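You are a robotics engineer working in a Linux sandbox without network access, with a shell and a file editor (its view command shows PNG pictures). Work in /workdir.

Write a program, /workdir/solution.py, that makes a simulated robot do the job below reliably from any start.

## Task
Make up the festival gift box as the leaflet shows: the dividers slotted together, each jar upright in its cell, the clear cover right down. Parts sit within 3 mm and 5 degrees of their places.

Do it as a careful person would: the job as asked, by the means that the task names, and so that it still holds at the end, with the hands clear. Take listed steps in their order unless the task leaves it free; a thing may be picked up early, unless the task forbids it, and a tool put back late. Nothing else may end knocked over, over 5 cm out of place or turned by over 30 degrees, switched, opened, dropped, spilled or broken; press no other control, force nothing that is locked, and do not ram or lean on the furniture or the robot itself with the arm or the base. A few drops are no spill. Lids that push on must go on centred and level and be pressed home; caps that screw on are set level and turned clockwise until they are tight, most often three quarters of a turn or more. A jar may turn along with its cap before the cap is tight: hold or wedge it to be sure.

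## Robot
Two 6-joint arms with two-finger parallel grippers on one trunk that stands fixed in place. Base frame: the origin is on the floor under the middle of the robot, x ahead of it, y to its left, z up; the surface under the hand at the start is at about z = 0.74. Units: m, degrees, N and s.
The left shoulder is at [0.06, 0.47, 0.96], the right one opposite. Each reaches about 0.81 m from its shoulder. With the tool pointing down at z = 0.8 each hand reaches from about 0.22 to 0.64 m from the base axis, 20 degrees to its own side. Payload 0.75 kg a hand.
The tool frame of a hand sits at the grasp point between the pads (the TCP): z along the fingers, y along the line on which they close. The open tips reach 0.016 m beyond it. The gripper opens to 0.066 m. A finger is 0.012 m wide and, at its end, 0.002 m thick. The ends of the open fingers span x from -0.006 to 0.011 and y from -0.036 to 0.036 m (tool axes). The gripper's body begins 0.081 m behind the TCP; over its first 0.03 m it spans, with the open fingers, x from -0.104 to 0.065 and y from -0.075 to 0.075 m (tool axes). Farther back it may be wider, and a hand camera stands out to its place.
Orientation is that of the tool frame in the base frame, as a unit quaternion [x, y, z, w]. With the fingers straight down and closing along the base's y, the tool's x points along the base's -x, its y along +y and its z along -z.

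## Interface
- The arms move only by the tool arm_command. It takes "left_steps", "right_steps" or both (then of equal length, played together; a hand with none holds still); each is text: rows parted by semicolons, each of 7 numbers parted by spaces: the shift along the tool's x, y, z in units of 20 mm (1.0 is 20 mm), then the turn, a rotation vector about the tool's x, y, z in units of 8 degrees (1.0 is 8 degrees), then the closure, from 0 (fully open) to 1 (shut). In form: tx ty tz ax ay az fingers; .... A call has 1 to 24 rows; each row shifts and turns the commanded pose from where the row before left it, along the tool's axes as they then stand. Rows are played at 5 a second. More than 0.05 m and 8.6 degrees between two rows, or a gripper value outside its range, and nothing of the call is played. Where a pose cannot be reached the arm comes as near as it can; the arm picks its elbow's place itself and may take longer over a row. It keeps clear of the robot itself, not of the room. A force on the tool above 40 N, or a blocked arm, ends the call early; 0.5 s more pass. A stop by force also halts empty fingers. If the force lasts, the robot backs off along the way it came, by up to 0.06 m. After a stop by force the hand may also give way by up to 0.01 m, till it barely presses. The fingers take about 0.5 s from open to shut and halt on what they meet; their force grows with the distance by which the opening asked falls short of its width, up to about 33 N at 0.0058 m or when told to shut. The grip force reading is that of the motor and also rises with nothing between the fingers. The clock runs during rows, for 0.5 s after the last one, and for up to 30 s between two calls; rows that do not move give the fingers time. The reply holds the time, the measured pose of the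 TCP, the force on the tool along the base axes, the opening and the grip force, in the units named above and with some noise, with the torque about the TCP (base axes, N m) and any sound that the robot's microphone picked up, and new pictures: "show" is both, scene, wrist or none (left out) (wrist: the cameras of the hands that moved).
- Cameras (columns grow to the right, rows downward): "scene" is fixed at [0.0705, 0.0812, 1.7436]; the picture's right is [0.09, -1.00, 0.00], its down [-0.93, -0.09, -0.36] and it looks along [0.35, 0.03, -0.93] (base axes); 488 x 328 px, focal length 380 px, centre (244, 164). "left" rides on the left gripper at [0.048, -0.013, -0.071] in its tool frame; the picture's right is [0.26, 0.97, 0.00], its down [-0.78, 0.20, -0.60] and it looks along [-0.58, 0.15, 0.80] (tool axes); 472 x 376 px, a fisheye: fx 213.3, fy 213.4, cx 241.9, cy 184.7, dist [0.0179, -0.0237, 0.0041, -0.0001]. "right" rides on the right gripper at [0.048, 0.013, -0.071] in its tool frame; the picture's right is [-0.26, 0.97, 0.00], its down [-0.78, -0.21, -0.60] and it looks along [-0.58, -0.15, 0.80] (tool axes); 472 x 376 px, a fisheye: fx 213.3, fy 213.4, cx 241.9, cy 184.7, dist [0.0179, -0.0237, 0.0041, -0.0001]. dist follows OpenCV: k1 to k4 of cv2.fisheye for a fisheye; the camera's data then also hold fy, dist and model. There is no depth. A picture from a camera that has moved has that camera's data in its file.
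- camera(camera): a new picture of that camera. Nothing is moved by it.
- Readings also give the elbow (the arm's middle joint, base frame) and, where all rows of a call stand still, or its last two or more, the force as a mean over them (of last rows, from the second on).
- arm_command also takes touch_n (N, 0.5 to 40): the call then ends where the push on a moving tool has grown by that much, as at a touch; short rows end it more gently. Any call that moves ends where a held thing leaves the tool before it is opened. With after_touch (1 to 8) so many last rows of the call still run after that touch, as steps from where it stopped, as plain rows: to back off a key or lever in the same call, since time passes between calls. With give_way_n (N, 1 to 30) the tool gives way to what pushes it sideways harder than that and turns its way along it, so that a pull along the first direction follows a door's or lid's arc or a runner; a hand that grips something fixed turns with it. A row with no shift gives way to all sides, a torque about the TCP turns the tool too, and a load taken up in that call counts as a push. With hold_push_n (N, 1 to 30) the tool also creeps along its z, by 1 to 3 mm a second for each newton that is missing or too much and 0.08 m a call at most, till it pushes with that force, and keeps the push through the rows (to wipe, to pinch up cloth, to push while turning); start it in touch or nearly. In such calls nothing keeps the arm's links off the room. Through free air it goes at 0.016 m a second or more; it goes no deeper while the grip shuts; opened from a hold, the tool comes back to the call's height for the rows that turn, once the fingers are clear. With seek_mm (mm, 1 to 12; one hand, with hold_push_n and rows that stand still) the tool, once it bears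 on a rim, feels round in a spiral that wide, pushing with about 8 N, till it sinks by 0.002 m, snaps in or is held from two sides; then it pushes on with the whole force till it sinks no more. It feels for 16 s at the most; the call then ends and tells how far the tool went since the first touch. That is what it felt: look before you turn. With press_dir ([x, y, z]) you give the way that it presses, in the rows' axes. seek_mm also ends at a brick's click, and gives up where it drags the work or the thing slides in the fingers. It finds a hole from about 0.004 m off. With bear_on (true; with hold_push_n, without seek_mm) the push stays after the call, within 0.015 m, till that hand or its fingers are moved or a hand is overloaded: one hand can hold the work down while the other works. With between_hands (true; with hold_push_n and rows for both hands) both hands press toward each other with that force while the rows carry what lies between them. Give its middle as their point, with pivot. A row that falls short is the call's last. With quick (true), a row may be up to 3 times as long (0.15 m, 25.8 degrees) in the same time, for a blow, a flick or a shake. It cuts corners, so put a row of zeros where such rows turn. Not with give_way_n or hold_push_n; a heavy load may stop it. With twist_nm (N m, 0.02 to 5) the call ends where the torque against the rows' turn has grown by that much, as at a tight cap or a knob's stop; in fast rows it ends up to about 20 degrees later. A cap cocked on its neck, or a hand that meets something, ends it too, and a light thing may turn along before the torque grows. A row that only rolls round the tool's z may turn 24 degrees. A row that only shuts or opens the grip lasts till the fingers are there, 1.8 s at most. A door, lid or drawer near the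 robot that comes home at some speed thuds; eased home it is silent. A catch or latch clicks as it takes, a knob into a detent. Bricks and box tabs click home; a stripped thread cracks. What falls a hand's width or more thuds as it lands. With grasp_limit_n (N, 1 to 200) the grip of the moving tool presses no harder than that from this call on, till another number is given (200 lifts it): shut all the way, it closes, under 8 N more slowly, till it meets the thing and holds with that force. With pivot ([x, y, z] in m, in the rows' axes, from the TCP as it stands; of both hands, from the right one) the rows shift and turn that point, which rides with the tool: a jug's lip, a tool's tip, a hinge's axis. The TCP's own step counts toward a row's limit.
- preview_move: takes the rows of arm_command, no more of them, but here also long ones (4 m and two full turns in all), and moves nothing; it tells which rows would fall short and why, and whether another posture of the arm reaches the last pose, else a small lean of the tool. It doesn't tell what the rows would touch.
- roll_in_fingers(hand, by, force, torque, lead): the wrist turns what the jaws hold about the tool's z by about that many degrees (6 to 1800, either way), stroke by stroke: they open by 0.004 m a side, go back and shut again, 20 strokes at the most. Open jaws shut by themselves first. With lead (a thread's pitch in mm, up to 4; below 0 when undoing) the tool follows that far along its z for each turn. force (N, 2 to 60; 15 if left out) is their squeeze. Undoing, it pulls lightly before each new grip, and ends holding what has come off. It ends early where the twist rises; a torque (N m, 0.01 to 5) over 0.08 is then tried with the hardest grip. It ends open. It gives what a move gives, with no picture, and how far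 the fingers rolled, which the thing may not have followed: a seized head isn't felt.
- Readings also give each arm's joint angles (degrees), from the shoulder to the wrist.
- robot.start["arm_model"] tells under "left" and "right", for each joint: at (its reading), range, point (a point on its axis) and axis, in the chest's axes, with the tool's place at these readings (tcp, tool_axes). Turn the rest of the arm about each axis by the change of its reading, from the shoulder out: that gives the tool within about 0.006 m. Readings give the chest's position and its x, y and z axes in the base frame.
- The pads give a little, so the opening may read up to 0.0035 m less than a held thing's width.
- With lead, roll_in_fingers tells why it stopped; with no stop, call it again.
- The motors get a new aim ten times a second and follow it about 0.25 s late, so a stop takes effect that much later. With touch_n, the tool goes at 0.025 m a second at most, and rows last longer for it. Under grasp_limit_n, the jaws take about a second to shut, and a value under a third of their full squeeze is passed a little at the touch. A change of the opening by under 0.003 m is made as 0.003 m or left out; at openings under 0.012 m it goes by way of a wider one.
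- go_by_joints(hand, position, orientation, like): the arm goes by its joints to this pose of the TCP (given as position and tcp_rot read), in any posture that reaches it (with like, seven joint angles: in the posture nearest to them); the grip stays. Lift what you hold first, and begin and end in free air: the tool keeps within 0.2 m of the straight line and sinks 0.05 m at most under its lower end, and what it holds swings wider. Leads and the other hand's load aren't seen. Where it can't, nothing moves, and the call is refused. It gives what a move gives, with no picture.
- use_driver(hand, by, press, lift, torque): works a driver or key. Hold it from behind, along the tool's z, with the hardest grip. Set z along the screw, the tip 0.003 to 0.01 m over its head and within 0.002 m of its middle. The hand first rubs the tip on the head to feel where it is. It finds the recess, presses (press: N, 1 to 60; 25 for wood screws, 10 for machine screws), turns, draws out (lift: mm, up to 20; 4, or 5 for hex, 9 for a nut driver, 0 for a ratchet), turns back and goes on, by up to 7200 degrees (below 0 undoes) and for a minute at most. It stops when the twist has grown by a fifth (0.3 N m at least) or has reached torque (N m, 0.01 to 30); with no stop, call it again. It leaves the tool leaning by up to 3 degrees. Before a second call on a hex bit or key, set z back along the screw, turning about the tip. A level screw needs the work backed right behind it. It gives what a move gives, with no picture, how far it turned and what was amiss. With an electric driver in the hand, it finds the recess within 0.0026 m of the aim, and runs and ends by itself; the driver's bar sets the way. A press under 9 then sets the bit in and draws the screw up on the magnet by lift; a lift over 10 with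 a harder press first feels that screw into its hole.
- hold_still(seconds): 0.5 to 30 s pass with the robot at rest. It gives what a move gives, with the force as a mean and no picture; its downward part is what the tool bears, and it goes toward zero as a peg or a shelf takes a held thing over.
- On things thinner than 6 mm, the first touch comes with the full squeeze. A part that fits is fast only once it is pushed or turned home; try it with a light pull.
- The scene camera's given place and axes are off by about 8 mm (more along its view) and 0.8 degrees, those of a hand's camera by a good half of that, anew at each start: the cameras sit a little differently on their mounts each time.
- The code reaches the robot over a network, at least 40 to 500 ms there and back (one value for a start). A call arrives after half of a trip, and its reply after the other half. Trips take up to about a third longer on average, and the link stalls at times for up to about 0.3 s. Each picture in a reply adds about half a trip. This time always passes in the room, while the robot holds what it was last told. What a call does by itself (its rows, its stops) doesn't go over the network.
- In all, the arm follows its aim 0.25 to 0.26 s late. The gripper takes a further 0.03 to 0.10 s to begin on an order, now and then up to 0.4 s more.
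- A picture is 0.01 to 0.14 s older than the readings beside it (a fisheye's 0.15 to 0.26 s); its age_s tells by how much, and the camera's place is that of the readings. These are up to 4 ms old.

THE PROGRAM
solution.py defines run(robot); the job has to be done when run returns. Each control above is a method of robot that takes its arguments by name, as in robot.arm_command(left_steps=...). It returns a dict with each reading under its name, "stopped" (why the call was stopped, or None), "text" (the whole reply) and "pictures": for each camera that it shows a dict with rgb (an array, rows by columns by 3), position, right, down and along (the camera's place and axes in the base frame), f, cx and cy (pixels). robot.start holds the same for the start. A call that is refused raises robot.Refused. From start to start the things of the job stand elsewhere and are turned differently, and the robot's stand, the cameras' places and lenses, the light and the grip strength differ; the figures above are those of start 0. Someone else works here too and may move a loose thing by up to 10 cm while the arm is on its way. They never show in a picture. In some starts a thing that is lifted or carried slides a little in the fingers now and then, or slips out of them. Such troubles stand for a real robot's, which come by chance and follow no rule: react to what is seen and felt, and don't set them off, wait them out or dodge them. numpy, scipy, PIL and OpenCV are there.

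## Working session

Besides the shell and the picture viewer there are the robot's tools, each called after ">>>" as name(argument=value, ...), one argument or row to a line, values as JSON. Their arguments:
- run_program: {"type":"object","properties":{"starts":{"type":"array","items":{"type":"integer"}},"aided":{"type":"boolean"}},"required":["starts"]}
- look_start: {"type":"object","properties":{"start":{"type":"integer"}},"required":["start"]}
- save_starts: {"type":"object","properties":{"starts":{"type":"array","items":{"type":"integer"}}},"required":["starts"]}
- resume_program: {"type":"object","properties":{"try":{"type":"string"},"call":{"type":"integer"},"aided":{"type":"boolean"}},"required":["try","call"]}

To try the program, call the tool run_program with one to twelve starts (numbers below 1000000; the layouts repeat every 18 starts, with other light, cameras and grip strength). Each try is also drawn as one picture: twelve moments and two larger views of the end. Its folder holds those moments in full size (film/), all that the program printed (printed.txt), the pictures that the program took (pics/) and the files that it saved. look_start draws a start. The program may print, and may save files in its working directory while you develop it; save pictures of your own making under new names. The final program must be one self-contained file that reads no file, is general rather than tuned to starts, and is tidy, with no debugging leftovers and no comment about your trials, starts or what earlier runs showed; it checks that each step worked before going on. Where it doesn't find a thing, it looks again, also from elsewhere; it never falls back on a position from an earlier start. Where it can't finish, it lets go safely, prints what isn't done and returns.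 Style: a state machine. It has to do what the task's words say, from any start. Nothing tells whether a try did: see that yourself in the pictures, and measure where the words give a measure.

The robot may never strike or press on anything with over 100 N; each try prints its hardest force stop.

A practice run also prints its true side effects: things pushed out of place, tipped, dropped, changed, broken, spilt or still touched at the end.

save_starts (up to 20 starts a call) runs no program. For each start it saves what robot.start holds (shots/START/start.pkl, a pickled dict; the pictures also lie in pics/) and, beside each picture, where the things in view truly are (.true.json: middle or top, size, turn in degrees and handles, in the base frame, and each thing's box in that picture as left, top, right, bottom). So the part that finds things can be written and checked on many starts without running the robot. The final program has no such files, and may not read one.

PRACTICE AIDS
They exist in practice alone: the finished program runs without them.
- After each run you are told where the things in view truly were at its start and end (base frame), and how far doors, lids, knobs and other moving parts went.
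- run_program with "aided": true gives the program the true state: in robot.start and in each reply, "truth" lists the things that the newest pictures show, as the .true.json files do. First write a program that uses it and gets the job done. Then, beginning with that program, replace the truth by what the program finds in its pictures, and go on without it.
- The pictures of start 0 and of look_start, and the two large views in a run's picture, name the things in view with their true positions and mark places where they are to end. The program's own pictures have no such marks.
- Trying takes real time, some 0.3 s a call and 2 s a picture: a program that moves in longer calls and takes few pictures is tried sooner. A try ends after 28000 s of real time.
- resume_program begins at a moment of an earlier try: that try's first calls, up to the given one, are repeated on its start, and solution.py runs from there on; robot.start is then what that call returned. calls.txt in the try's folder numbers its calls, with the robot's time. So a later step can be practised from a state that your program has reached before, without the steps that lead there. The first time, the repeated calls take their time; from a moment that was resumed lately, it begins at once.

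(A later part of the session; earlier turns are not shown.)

```bash
cd /workdir && sed -n 328,456p src/60_job.py
```

```text
                load.held = inv(to_camera) @ fit.pose
                covariance = np.linalg.inv(np.linalg.inv(covariance) + fit.info)
            elif view is views[0]:
                note("UNSEEN")
                break
        note("offset", to_six(self.offset()) / np.repeat([MM, DEG], 3), to_six(load.held)[:3] / MM)
        return self.offset()

    def hover(self, offset, within):
        """Brings the load to that offset from its seat, in free air."""
        arm = self.load.arm
        for _ in range(5):
            self.travel(arm, self.goal(offset), within)
            if self.load.watcher:
                self.post(self.load.watcher)
            self.watch()
            if arm.miss(self.goal(offset)) < 1.5 * within + 0.5:
                return
        raise Trouble("the part does not come to its place")

    def nudge(self, *offsets):
        """A slow move in which the load may touch; returns where it has got to."""
        self.load.arm.move(*map(self.goal, offsets), step=5, free=False)
        self.scene.loosen("box", 1)
        return self.watch()

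    def release(self, opening):
        arm = self.load.arm
        arm.grip(opening)
        self.load = None
        self.scene.loosen("box", 1.5)
        arm.rise(45)
        arm.opening = OPEN
        return arm

    # ---- states

    def survey(self):
        for arm in self.arms:
            view = arm.view(self.start)
            self.scene.measure_fingers(view)
            self.see_all(view)
        self.search("the box and the board", lambda: len(self.scene.found) == 2)
        for arm, turns in ((self.right, (-30, 25)), (self.left, (40, -40))):
            if arm is self.right:
                self.see_all(self.look(arm, apply(self.scene.where("board"), [0.04, 0, 0.04]), 280, -15))
            elif self.jars:
                self.see_all(self.look(arm, np.mean([point for _, point in self.jars], 0), 260))
            for turn in turns:
                self.see_all(self.look(arm, self.scene.where("box")[:3, 3], 250, turn))
        self.search("the jars", lambda: len(self.jars) >= 8)
        (x, y), size, angle = cv2.minAreaRect(np.float32([point[:2] / MM for _, point in self.jars]))
        self.tray = rectangle(flat(x * MM, y * MM, 0, angle * DEG), np.array(size) / 2 + TRAY_MARGIN)
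        return self.pull_box

    def strain(self, box):
        """The largest lean that the hands need for a box in that place."""
        board = self.scene.where("board")
        leans = [self.divider_hand(board @ rack_place(k), box @ divider_seat(k))[0] for k in range(4)]
        leans.append(self.lean_for(self.right, [self.right.facing(box @ flat(0, 0, 0, 45 * DEG), 90 * DEG)], BOW, 50) * 0.7)
        corner = self.left.facing(box @ lid_seat(5), 90 * DEG)
        return max(*leans, self.lean_for(self.left, [corner], 0 * UP, 60))

    def work_place(self, box):
        """A free place on the table in which both hands reach the box well."""
        fixed = np.vstack([self.tray, rectangle(self.scene.where("board"), BOARD_HALF)])
        things = np.vstack([fixed] + [rectangle(pose(point), np.full(2, JAR_RADIUS)) for _, point in self.jars]
                           + ([] if self.cover is None else [rectangle(self.cover, COVER_HALF)]))
        places = []
        for yaw in np.arange(-12, 31, 6) * DEG:
            nearest = fixed[:, 0].min() + PLINTH * MM * (abs(np.cos(yaw)) + abs(np.sin(yaw)))
            for x in nearest + np.array([0, 15, 30, 60]) * MM:
                places += [flat(x, y, TABLE_Z, yaw) for y in np.arange(-0.1, 0.25, 0.008)]
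        places = [place for place in places if gap(place, things) > 12]
        places.sort(key=lambda t: self.strain(t) + (0.3 * apart(t, box) - 2 * min(gap(t, things), 30)) * MM)
        for place in places:
            if all(gap(between(box, place, share), things) > min(5, gap(box, things)) for share in (0.25, 0.5, 0.75)):
                return place
        return box

    def pull_box(self):
        """Draws the box by a wall to where the hands reach it well."""
        box = self.scene.where("box")
        goal = self.work_place(box)
        note("goal", xyy(goal), self.strain(goal) / DEG, self.strain(box) / DEG)
        options = []
        for side, step, arm in itertools.product(range(4), (0, -1, 1), self.arms):
            turn = flat(0, 0, 0, side * 90 * DEG)
            if tuple(apply(turn, [-1, step, 0])[:2].round()) not in [CELLS[k][1] for k in self.filled]:
                wall = inv(box) @ arm.facing(box @ turn @ flat(-WALL_MIDDLE * MM, step * PITCH * MM, RIM * MM, 90 * DEG))
                lean = self.lean_for(arm, [box @ wall, goal @ wall], 0 * UP, 50)
                options.append((lean + (abs(step) + (side > 0)) * 20 * DEG, lean, arm, wall))
        if self.strain(box) < self.strain(goal) + 5 * DEG or self.pulls >= 5 or not options:
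            return self.next_part
        self.pulls += 1
        _, lean, arm, wall = min(options, key=lambda option: option[0])
        hold = grasp(wall[:3, 3], yaw_of(wall), lean, 15)
        self.pick(Load(arm, None, None, None, None), box, hold, lambda view, _: self.see_box(view), 30, 25, (5, 11))
        held, self.load = self.load.held, None
        arm.move(raised(goal @ inv(held), 1), step=10, free=False)
        arm.grip(30)
        self.scene.put("box", arm.tool() @ held, 10)
        arm.rise(40)
        arm.opening = OPEN
        if self.see_box(self.look(arm, self.scene.where("box")[:3, 3], 220)) is None:
            raise Trouble("the box is not where it was drawn")
        return self.pull_box

    def next_part(self):
        self.box = self.scene.where("box")
        if len(self.seated) < 4:
            return self.check_divider if self.unchecked else self.fetch_divider
        if self.unchecked or self.covered:
            return self.finish if self.covered else self.check_cover
        if self.astray() is not None:
            return self.centre_jar
        if len(self.filled) < len(CELLS):
            return self.fetch_jar
        return self.fetch_cover if self.inspected else self.inspect

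    def divider_load(self, source):
        """The next divider as a load, its place as the hand faces it, and the hand's pose on it."""
        number = len(self.seated)
        lean, arm, (place, seat) = self.divider_hand(source, self.box @ divider_seat(number))
        note("divider", arm.side, lean / DEG)
        load = Load(arm, self.model(divider_blocks(number < 2)), inv(self.box) @ seat,
                    spread(1.5, 0.3, 2, 0.5, 1.5, 0.3, about=DIVIDER_GRIP), self.seat_divider, number, self.other(arm))
        return load, place, grasp(DIVIDER_GRIP, 0, lean + 8 * DEG, 13)
```

```bash
cd /workdir && cat src/40_arm.py src/50_scene.py; cat build.py dbg.py only_div.py lg.py
```

```text
# ---------------------------------------------------------------- the arms

OPEN = 66.0
REACH, WRIST, MOST_LEAN = 0.580, 0.2, 42 * DEG
ROW = np.repeat([20 * MM, 8 * DEG], 3)
JOINTS = [0, 1, 3, 4, 5, 6]
MASSES = np.array([0.8, 0.9, 0.9])
DEAD_BAND = np.array([0.17, 1.15, 0.48, 0.14, 0.19, 0.28]) * DEG


class Trouble(Exception):
    """A step did not work."""

    weight = 1


class Missing(Trouble):
    """A search of the whole table was in vain."""

    weight = 4


class Arm:
    """One arm: its kinematics, its readings, and moves that make up for the joints' friction.

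    `errors` (joint offsets, sag under load, camera mount) turn read poses into true ones; the Scene learns them."""

    ERROR_SIGMAS = np.r_[np.array([1.0, 1.0, 1.0, 2.5, 2.5, 2.5]) * DEG, np.array([0.1, 0.1, 0.3]) * DEG,
                         np.array([4, 4, 7]) * MM, np.full(3, 0.5 * DEG)]

    def __init__(self, robot, side):
        self.robot, self.side = robot, side
        start, model = robot.start, robot.start["arm_model"][side]
        chest = pose(start["chest position"], np.array(start["chest axes"]).T)
        self.zero = np.radians(model["at"])[JOINTS]
        self.limits = np.radians(model["range"])[JOINTS]
        self.points = apply(chest, np.array(model["point"])[JOINTS])
        self.axes = unit(np.array(model["axis"])[JOINTS] @ chest[:3, :3].T)
        self.tip = chest @ pose(model["tcp"], Rotation.from_matrix(np.array(model["tool_axes"]).T).as_matrix())
        self.shoulder = self.points[1]
        self.errors = np.zeros(len(self.ERROR_SIGMAS))
        self.white = None
        view = View(start["pictures"][side])
        self.mount = inv(self.read_pose(start)) @ view.read_pose
        self.take(start)
        self.command, self.opening = self.read_pose(start), OPEN
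        # Per joint: where the dead band of (command - angle) is centred, its half width, and their covariance.
        self.band = np.c_[np.zeros(6), DEAD_BAND]
        self.band_cov = np.array([np.diag([0.4 * DEG, 0.3 * width]) ** 2 for width in DEAD_BAND])

    # ---- kinematics

    def chain(self, q):
        """The tool's pose, its Jacobian and the joints' gravity torques."""
        turn, shift, axes, points = np.eye(3), np.zeros(3), [], []
        for axis, point, angle in zip(self.axes, self.points, q - self.zero):
            axes.append(turn @ axis)
            points.append(turn @ point + shift)
            turn = turn @ rot(axis * angle)
            shift = points[-1] - turn @ point
        tool, axes, points = pose(shift, turn) @ self.tip, np.array(axes), np.array(points)
        centres = (points[[1, 2, 4]] + [points[2], points[4], tool[:3, 3]]) / 2
        levers = centres[None] - points[:, None]
        moments = (axes[:, 1, None] * levers[..., 0] - axes[:, 0, None] * levers[..., 1]) * 9.81 * MASSES
        torques = (moments * (np.arange(6)[:, None] < [2, 4, 6])).sum(1)
        return tool, np.vstack([np.cross(axes, tool[:3, 3] - points).T, axes.T]), torques

    def solve(self, target, q):
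        scale = np.repeat([1, 0.2], 3)
        for _ in range(40):
            tool, jacobian, _ = self.chain(q)
            error = np.r_[target[:3, 3] - tool[:3, 3], rotvec(target[:3, :3] @ tool[:3, :3].T)] * scale
            if np.linalg.norm(error) < 1e-6:
                return q
            jacobian = jacobian * scale[:, None]
            step = np.linalg.solve(jacobian.T @ jacobian + 1e-6 * np.eye(6), jacobian.T @ error)
            q = q + step * min(1, 0.3 / np.abs(step).max())
        raise Trouble(f"the {self.side} arm cannot reach there")

    def bend(self, q, errors):
        """True less read joint angles."""
        bend = errors[:6].copy()
        bend[[1, 2, 4]] += errors[6:9] * self.chain(q)[2][[1, 2, 4]]
        return bend

    def tool(self, q=None, errors=None):
        q, errors = self.q if q is None else q, self.errors if errors is None else errors
        return self.chain(q + self.bend(q, errors))[0]

    def lens(self, errors=None):
        """The camera's pose in the tool's frame."""
        return self.mount @ to_pose((self.errors if errors is None else errors)[9:])

    def joints_for(self, target, q):
        """The readings at which the tool is truly at the target."""
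        true = self.solve(target, q + self.bend(q, self.errors))
        q = true - self.bend(true, self.errors)
        if ((q < self.limits[:, 0]) | (q > self.limits[:, 1])).any():
            raise Trouble(f"the {self.side} arm's joints cannot go there")
        return q

    def stretch(self, target):
        return np.linalg.norm(apply(target, [0, 0, -WRIST]) - self.shoulder)

    def azimuth(self, position):
        return np.arctan2(position[1] - self.shoulder[1], position[0] - self.shoulder[0])

    def lean_for(self, position, heading):
        """The least lean with which the hand reaches the position; beyond MOST_LEAN if none does."""
        leans, offset = np.arange(0, MOST_LEAN, DEG), position - self.shoulder
        ahead = offset[0] * np.cos(heading) + offset[1] * np.sin(heading)
        stretches = np.sqrt(offset @ offset + WRIST ** 2 + 2 * WRIST * (np.cos(leans) * offset[2] - np.sin(leans) * ahead))
        if stretches.min() > REACH:
            return MOST_LEAN + (stretches.min() - REACH) / WRIST
        return leans[np.argmax(stretches <= REACH)]

    def facing(self, place, period=np.pi):
        """The place, turned by a multiple of the period so that its x points away from the shoulder."""
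        off = yaw_of(place) - self.azimuth(place[:3, 3])
        return place @ flat(0, 0, 0, wrap(off, period) - off)

    # ---- readings

    def read_pose(self, reply):
        return pose(reply[self.side + "_position"], Rotation.from_quat(reply[self.side + "_tcp_rot"]).as_matrix())

    def take(self, reply):
        self.q = self.solve(self.read_pose(reply), np.radians(reply[self.side + "_joint angles"])[JOINTS])
        self.width = reply[self.side + "_gripper_width"] / MM
        self.stopped = reply.get("stopped")

    def view(self, reply=None):
        """A new picture from the hand's camera, or the one in the reply."""
        reply = reply or self.robot.camera(camera=self.side)
        view = View(reply["pictures"][self.side], self.white)
        view.arm, view.q, view.opening = self, self.solve(view.read_pose @ inv(self.mount), self.q), self.width
        self.white = view.white
        return view

    # ---- moves

    def slack(self, q, direction):
        """What the command must lead the joints by to move them in these directions (-1 to 1)."""
        extra = np.array([0, 0.16 * DEG * (self.chain(q)[2][1] - 8), 0, 0, 0, 0])
        return self.band[:, 0] - extra + direction * np.maximum(self.band[:, 1] + extra, 0)

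    def learn(self, direction, shortfall):
        """A Kalman step for each joint's dead band."""
        for j in np.nonzero(np.abs(direction) > 0.99)[0]:
            h = np.array([1.0, direction[j]])
            gain = self.band_cov[j] @ h / (h @ self.band_cov[j] @ h + (0.12 * DEG) ** 2)
            self.band[j] += gain * np.clip(shortfall[j], -2 * DEG, 2 * DEG)
            self.band_cov[j] -= np.outer(gain, h @ self.band_cov[j])

    def play(self, commands, **options):
        """Sends joint commands as rows."""
        rows, command = [], self.command
        for q in commands:
            aim, parts = self.chain(q)[0], 2
            while parts > 1:
                row = to_six(inv(command) @ aim) / ROW
                parts = 1 + int(max(np.linalg.norm(row[:3]) / 2.4, np.linalg.norm(row[3:])))
                rows.append(row / parts)
                command = command @ to_pose(row / parts * ROW)
        for first in range(0, len(rows), 24):
            part = np.round(rows[first:first + 24], 5)
            text = "; ".join(" ".join(f"{value:.5f}" for value in (*row, 1 - self.opening / OPEN)) for row in part)
            reply = self.robot.arm_command(**{self.side + "_steps": text}, **options)
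            self.take(reply)
            for row in part:
                self.command = self.command @ to_pose(row * ROW)
            if self.stopped:
                self.command = self.read_pose(reply)
                self.band_cov[:, 0, 0] += DEAD_BAND ** 2
                raise Trouble(f"the {self.side} arm was stopped: {self.stopped}")

    def move(self, *targets, step=30.0, free=True):
        """Straight through true poses, at most `step` mm a row. In free air the arm learns its friction."""
        path, directions, start = [self.q], [], self.tool()
        for target in targets:
            shift, turn = target[:3, 3] - start[:3, 3], rotvec(start[:3, :3].T @ target[:3, :3])
            count = int(np.ceil(1.5 * max(np.linalg.norm(shift) / (step * MM),
                                          np.linalg.norm(turn) / (min(step / 4, 6.5) * DEG), 0.1)))
            shares = np.linspace(0, 1, count + 1)
            shares = shares * shares * (3 - 2 * shares)
            for share, part in zip(shares[1:], np.diff(shares)):
                path.append(self.joints_for(pose(start[:3, 3] + shift * share, start[:3, :3] @ rot(turn * share)),
                                            path[-1]))
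                directions.append(np.clip((path[-1] - path[-2]) / part / (0.07 * DEG), -1, 1))
            start = target
        commands = [q + self.slack(q, direction) for q, direction in zip(path, [0.8 * directions[0]] + directions)]
        self.band_cov[:, 0, 0] += (0.03 * DEG) ** 2 + (0.008 * np.abs(np.diff(path, axis=0)).sum()) ** 2 / 4
        self.band_cov[:, 1, 1] += (0.02 * DEAD_BAND) ** 2
        self.play(commands + [commands[-1]] * 2 + [path[-1] + self.slack(path[-1], 0)])
        if self.miss(targets[-1]) > 25:
            self.grip(self.opening)
            raise Trouble(f"the {self.side} arm falls short")
        if free:
            self.learn(directions[-1], path[-1] - self.q)

    def miss(self, target):
        """How far (mm) the tool, or what lies within a hand's width of it, is off the target; height counts less."""
        tool = self.tool()
        shift, turn = tool[:3, 3] - target[:3, 3], rotvec(tool[:3, :3] @ target[:3, :3].T)
        return np.linalg.norm(np.r_[shift * [1, 1, 0.3], 0.06 * turn]) / MM

    def reach(self, *targets, within=1.0, step=30.0, free=True):
        self.move(*targets, step=step, free=free)
        for _ in range(4 if free else 2):
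            if self.miss(targets[-1]) < within:
                break
            self.move(targets[-1], step=10, free=free)

    def within_reach(self, target):
        """The pose, drawn towards the shoulder if the arm is too short for it."""
        inward = unit((self.shoulder - target[:3, 3]) * [1, 1, 0])
        return pose(inward * max(0, self.stretch(target) - REACH - 12 * MM)) @ target

    def rise(self, height, free=True):
        self.move(self.within_reach(raised(self.tool(), height)), step=14, free=free)

    def grip(self, opening, **options):
        self.opening = opening
        self.play([self.q + self.slack(self.q, 0)] * 4, **options)


# ---------------------------------------------------------------- what is known of the scene

def camera_of(view, errors=None):
    return view.arm.tool(view.q, errors) @ view.arm.lens(errors)


def reaches_for(view, guess, covariance, size):
    """Shrinking search widths (pixels) for a model of that size (mm) with that uncertainty."""
    sigmas = np.sqrt(np.diag(covariance))
    doubt = (sigmas[:3].max() + 0.5 * size * MM * sigmas[3:].max()) * view.focal[0] / np.linalg.norm(guess[:3, 3])
    return [reach for reach in (30, 24, 18, 12, 8, 5) if reach < 2.5 * doubt] + [4, 3, 2, 2]


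class Scene:
    """One Kalman filter for the errors of both arms and the level poses of the landmarks."""

    SLOP = spread(0.6, 0.6, 0.6, 0.2, 0.2, 0.2)

    def __init__(self, arms, landmarks):
        count = len(Arm.ERROR_SIGMAS)
        self.slots = {arm: np.arange(count) + k * count for k, arm in enumerate(arms)}
        self.slots.update({name: np.arange(3) + len(arms) * count + 3 * k for k, name in enumerate(landmarks)})
        self.state = np.zeros(len(arms) * count + 3 * len(landmarks))
        self.cov = np.diag(np.r_[np.tile(Arm.ERROR_SIGMAS, len(arms)), np.ones(3 * len(landmarks))] ** 2)
        self.found = set()

    def where(self, name, state=None):
        x, y, yaw = (self.state if state is None else state)[self.slots[name]]
        return flat(x, y, TABLE_Z, yaw)

    def put(self, name, place, doubt=15.0):
        """Starts a landmark anew, within about that many mm."""
        slot = self.slots[name]
        self.state[slot] = place[0, 3], place[1, 3], yaw_of(place)
        self.cov[slot], self.cov[:, slot] = 0, 0
        self.found.add(name)
        self.loosen(name, doubt)

    def loosen(self, name, doubt):
        """The landmark may have been nudged by about that many mm."""
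        slot = self.slots[name]
        self.cov[slot, slot] += (doubt * MM * np.array([1, 1, 5])) ** 2

    def slopes(self, predict, slots, state):
        back, out = inv(predict(state)), np.zeros((6, len(state)))
        for k in slots:
            out[:, k] = to_six(back @ predict(state + 1e-6 * (np.arange(len(state)) == k))) / 1e-6
        return out

    def absorb(self, arm, predict, slots, fit):
        noise = np.linalg.inv(fit.info + 1e-3 * np.eye(6)) + self.SLOP
        state = self.state
        for _ in range(2):
            h = self.slopes(predict, slots, state)
            gain = self.cov @ h.T @ np.linalg.inv(h @ self.cov @ h.T + noise)
            state = self.state + gain @ (to_six(inv(predict(state)) @ fit.pose) + h @ (state - self.state))
        self.state, self.cov = state, self.cov - gain @ h @ self.cov
        self.cov = (self.cov + self.cov.T) / 2
        self.cov[self.slots[arm], self.slots[arm]] += (0.015 * Arm.ERROR_SIGMAS) ** 2 * (np.arange(15) < 6)
        for each in self.slots:
            if isinstance(each, Arm):
                each.errors = self.state[self.slots[each]]

    def fit(self, view, model, predict, slots, size, tries):
        """Fits the model where it is predicted."""
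        h = self.slopes(predict, slots, self.state)
        guess, covariance = predict(self.state), h @ self.cov @ h.T + 4 * self.SLOP
        reaches = reaches_for(view, guess, covariance, size)
        fit = best_fit(view, model, guess, covariance, reaches, tries if len(reaches) > 5 else 1)
        note("measure", view, fit)
        return fit

    def measure_fingers(self, view):
        slot = self.slots[view.arm]

        def predict(state):
            return inv(view.arm.lens(state[slot]))

        fit = self.fit(view, Fingers(view.opening), predict, slot[9:], 30, 3)
        if fit.share > 0.6:
            self.absorb(view.arm, predict, slot[9:], fit)

    def sight(self, view, name, model, finder, least):
        """The landmark's pose in the camera's frame, or None. It is searched for if it fits badly where it was."""
        slots = np.r_[self.slots[view.arm], self.slots[name]]

        def predict(state):
            return inv(camera_of(view, state[self.slots[view.arm]])) @ self.where(name, state)

        def sound(fit, share):
            return fit is not None and fit.share > share and fit.support > 50 and fit.surprise < 40

        fit = self.fit(view, model, predict, slots, 100, 4) if name in self.found else None
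        place = None if sound(fit, 0.55) else finder(view, camera_of(view), self.where(name) if fit else None)
        if place is not None:
            kept = self.state.copy(), self.cov.copy(), set(self.found)
            self.put(name, place)
            other = self.fit(view, model, predict, slots, 100, 4)
            if sound(other, least + 0.1) and (not sound(fit, least) or other.support > 1.2 * fit.support):
                fit = other
            else:
                self.state, self.cov, self.found = kept
        if not sound(fit, least):
            return None
        self.absorb(view.arm, predict, slots, fit)
        return fit.pose
import glob,sys
def source(): return ''.join(open(f).read() for f in sorted(glob.glob('/workdir/src/*.py')))
if __name__=='__main__':
    s=source(); open('/workdir/lib.py','w').write(s)
    if len(sys.argv)>1:
        for f in sys.argv[1:]:
            if f!='final': s+='\n\n'+open(f).read()
        open('/workdir/solution.py','w').write(s)


import pickle, time, traceback
np.set_printoptions(suppress=True, precision=2, linewidth=200)
LOG = open('log.txt', 'w'); REC = []; CALLS = [0, 0.0]; LAST = {}
def xyy(t): return np.r_[t[:3,3]/MM,yaw_of(t)/DEG].round(1)
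def note(kind, *a):
    if len(a) == 2 and isinstance(a[0], View):
        v, f = a
        REC.append(dict(kind=kind, call=v.call, side=v.arm.side, meta=v.meta, white=v.white, q=v.q, errors=v.arm.errors.copy(), camera=camera_of(v), lens=v.arm.lens(),
                        opening=v.opening, pose=f.pose, guess=f.pose @ inv(to_pose(f.six)), share=f.share, info=f.info, points=f.matches.points, errs=f.errors, model=f.model, truth=v.truth))
        a = ('%s %s sh %.2f sup %.0f sur %.1f' % (v.arm.side[0], f.model, f.share, f.support, f.surprise), f.six / np.repeat([MM, DEG], 3), xyy(camera_of(v) @ f.pose))
        if kind == 'see' and f.model.startswith('Lid') and np.linalg.norm(f.pose[:3, 3]) > 0.16: return
    print(CALLS[0], '%.0f' % CALLS[1], kind, *[round(x, 2) if isinstance(x, float) else x for x in a], file=LOG, flush=True)
class Spy:
    def __init__(s, robot): s.r = robot; s.start = robot.start; s.Refused = robot.Refused; LAST['d'] = robot.start
    def __getattr__(s, name):
        def call(**kw):
            d = getattr(s.r, name)(**kw); CALLS[0] += 1; CALLS[1] = d.get('t', CALLS[1]); LAST['d'] = d
            if 'left_position' in d: LAST['r'] = d
            if d.get('stopped'): note('STOP', d['stopped'], d['text'][:300].replace('\n', ' | '))
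            elif name == 'arm_command' and not d['text'].startswith('t:'): note('TEXT', d['text'].split('\nt:')[0][:300])
            return d
        return call
_view, _move, _run, _fit = Arm.view, Arm.move, run, Fit.__init__
def fit_init(s, view, model, *a, **k):
    _fit(s, view, model, *a, **k); model = model.model if isinstance(model, Screened) else model; s.model = type(model).__name__ + (':' + model.paints[0] if isinstance(model, Solid) else ':' + getattr(model, 'paint', ''))
def view(s, reply=None):
    v = _view(s, reply); d = reply or LAST['d']; v.call = 0 if reply else CALLS[0]; v.truth = d.get('truth')
    v.meta = {k: x for k, x in d['pictures'][s.side].items() if k != 'rgb'}
    return v
def move(s, *t, **k):
    a = s.tool(); want = s.joints_for(t[-1], s.q) if np.linalg.norm(t[-1][:3,3]-a[:3,3]) < 0.1 else None; _move(s, *t, **k); b = s.tool(); MOVES[-1].update(want=want, free=k.get('free', True))
    note('move', s.side[0], '' if k.get('free', True) else 'C', '%.0f' % (np.linalg.norm(t[-1][:3,3]-a[:3,3])/MM), xyy(b)[:3], 'err', (b[:3,3]-t[-1][:3,3])/MM, rotvec(b[:3,:3]@t[-1][:3,:3].T)/DEG, 'F', LAST['r'][s.side+'_ft_force'])
MOVES = []; _play = Arm.play
def play(s, commands, **k):
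    m = dict(side=s.side, call=CALLS[0] + 1, q0=s.q.copy(), commands=np.array(commands), band=s.band.copy(), opening=s.opening, width=s.width); MOVES.append(m)
    try: _play(s, commands, **k)
    finally: m.update(q1=s.q.copy(), F=LAST['r'][s.side + '_ft_force'], M=LAST['r'][s.side + '_moment'], t=CALLS[1], stopped=s.stopped, cmd=s.command.copy())
Arm.view, Arm.move, Fit.__init__, Arm.play = view, move, fit_init, play
def run(robot):
    t0 = time.time()
    try:
        _run(Spy(robot))
    except Exception:
        note('CRASH', traceback.format_exc()); print(traceback.format_exc()[-600:])
    print('real %.0f cpu %.0f' % (time.time() - t0, time.process_time()))
    pickle.dump(REC, open('rec.pkl', 'wb')); pickle.dump(MOVES, open('moves.pkl', 'wb'))
Job.fetch_jar = lambda s: None
import sys,re
# lg.py run from to [pattern]
run,a,b=sys.argv[1],int(sys.argv[2]),int(sys.argv[3]); pat=sys.argv[4] if len(sys.argv)>4 else '.'
for l in open(f'/workdir/runs/{run}/log.txt'):
    w=l.split()
    if w and w[0].isdigit() and a<=int(w[0])<=b and re.search(pat,l): print(re.sub(r'\[ +','[',re.sub(' +',' ',l.rstrip())).replace(' ]',']')[:135])
```

```bash
cd /workdir && diff /tmp/60_job_v17.py src/60_job.py; for r in runs/016_start* runs/017_start* runs/018_start*; do echo $r $(grep -c TROUBLE $r/log.txt) $(grep TROUBLE $r/log.txt | cut -d' ' -f4- | sort | uniq -c | tr '\n' ';' | tr -s ' '); done
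```

```text
455c455
<         return load, place, grasp(DIVIDER_GRIP, 0, lean + 5 * DEG, 13)
---
>         return load, place, grasp(DIVIDER_GRIP, 0, lean + 8 * DEG, 13)
489,490c489,490
<         self.hover(by_corners((0.7, 0, DEPTH + 8), (0, DEPTH + 14)), 1.5)
<         for end in (0, 1):
---
>         self.hover(by_corners((-0.7, 0, DEPTH + 14), (0, DEPTH + 8)), 1.5)
>         for end in (1, 0):
492,494c492,494
<                 over, under = ([by_corners((0.7, aside, DEPTH + up), (aside, DEPTH + 10 + up)) for up in (3, -5.5)],
<                                [by_corners((-0.5, 0, DEPTH - 7), (aside, DEPTH + up)) for up in (3, -6)])[end]
<                 load.arm.reach(self.goal(over), within=0.8, step=6, free=not end)
---
>                 over, under = ([by_corners((0.2, aside, DEPTH + up), (0, DEPTH - 7)) for up in (3, -6)],
>                                [by_corners((-0.8, aside, DEPTH + 10 + up), (aside, DEPTH + up)) for up in (3, -5.5)])[end]
>                 load.arm.reach(self.goal(over), within=0.8, step=6, free=end == 1)
496c496
<                 if along > 2.3:
---
>                 if along < -2.6:
runs/016_start0 0
runs/016_start1 1 1 the divider does not enter its groove;
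runs/016_start10 2 1 a thing is not where it was; 1 the divider was not right down;
runs/016_start11 0
runs/016_start12 0
runs/016_start17 0
runs/016_start3 1 1 the divider was not right down;
runs/016_start4 0
runs/016_start6 3 2 a thing is not where it was; 1 the right arm was stopped: stopped in row 6 (right hand): the held thing left the tool; the commanded pose is now the measured one;
runs/016_start7 1 1 a thing is not where it was;
runs/016_start8 0
runs/016_start9 2 1 a thing is not where it was; 1 the divider does not enter its groove;
runs/017_start13 14 2 a thing is not where it was; 8 cannot find a jar with a blue lid; 4 test drop;
runs/017_start14 8 2 a thing is not where it was; 4 test drop; 2 the divider does not enter its groove;
runs/017_start2 12 12 row 1 steps farther than a row can; nothing moved;
runs/017_start5 14 2 a thing is not where it was; 8 cannot find a jar with a blue lid; 4 test drop;
runs/018_start1 0
runs/018_start14 2 1 the divider does not enter its groove; 1 the divider was not right down;
runs/018_start17 0
runs/018_start20 1 1 the divider has slid out of its groove;
runs/018_start21 0
runs/018_start33 2 1 the divider does not enter its groove; 1 the divider has slid out of its groove;
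runs/018_start34 0
runs/018_start9 0
```

```bash
cd /workdir && cp src/60_job.py /tmp/60_job_v18.py && cp /tmp/60_job_v17.py src/60_job.py && python3 build.py dbg.py && python3 -c "import ast;ast.parse(open('solution.py').read())"
```

```text
(no output)
```

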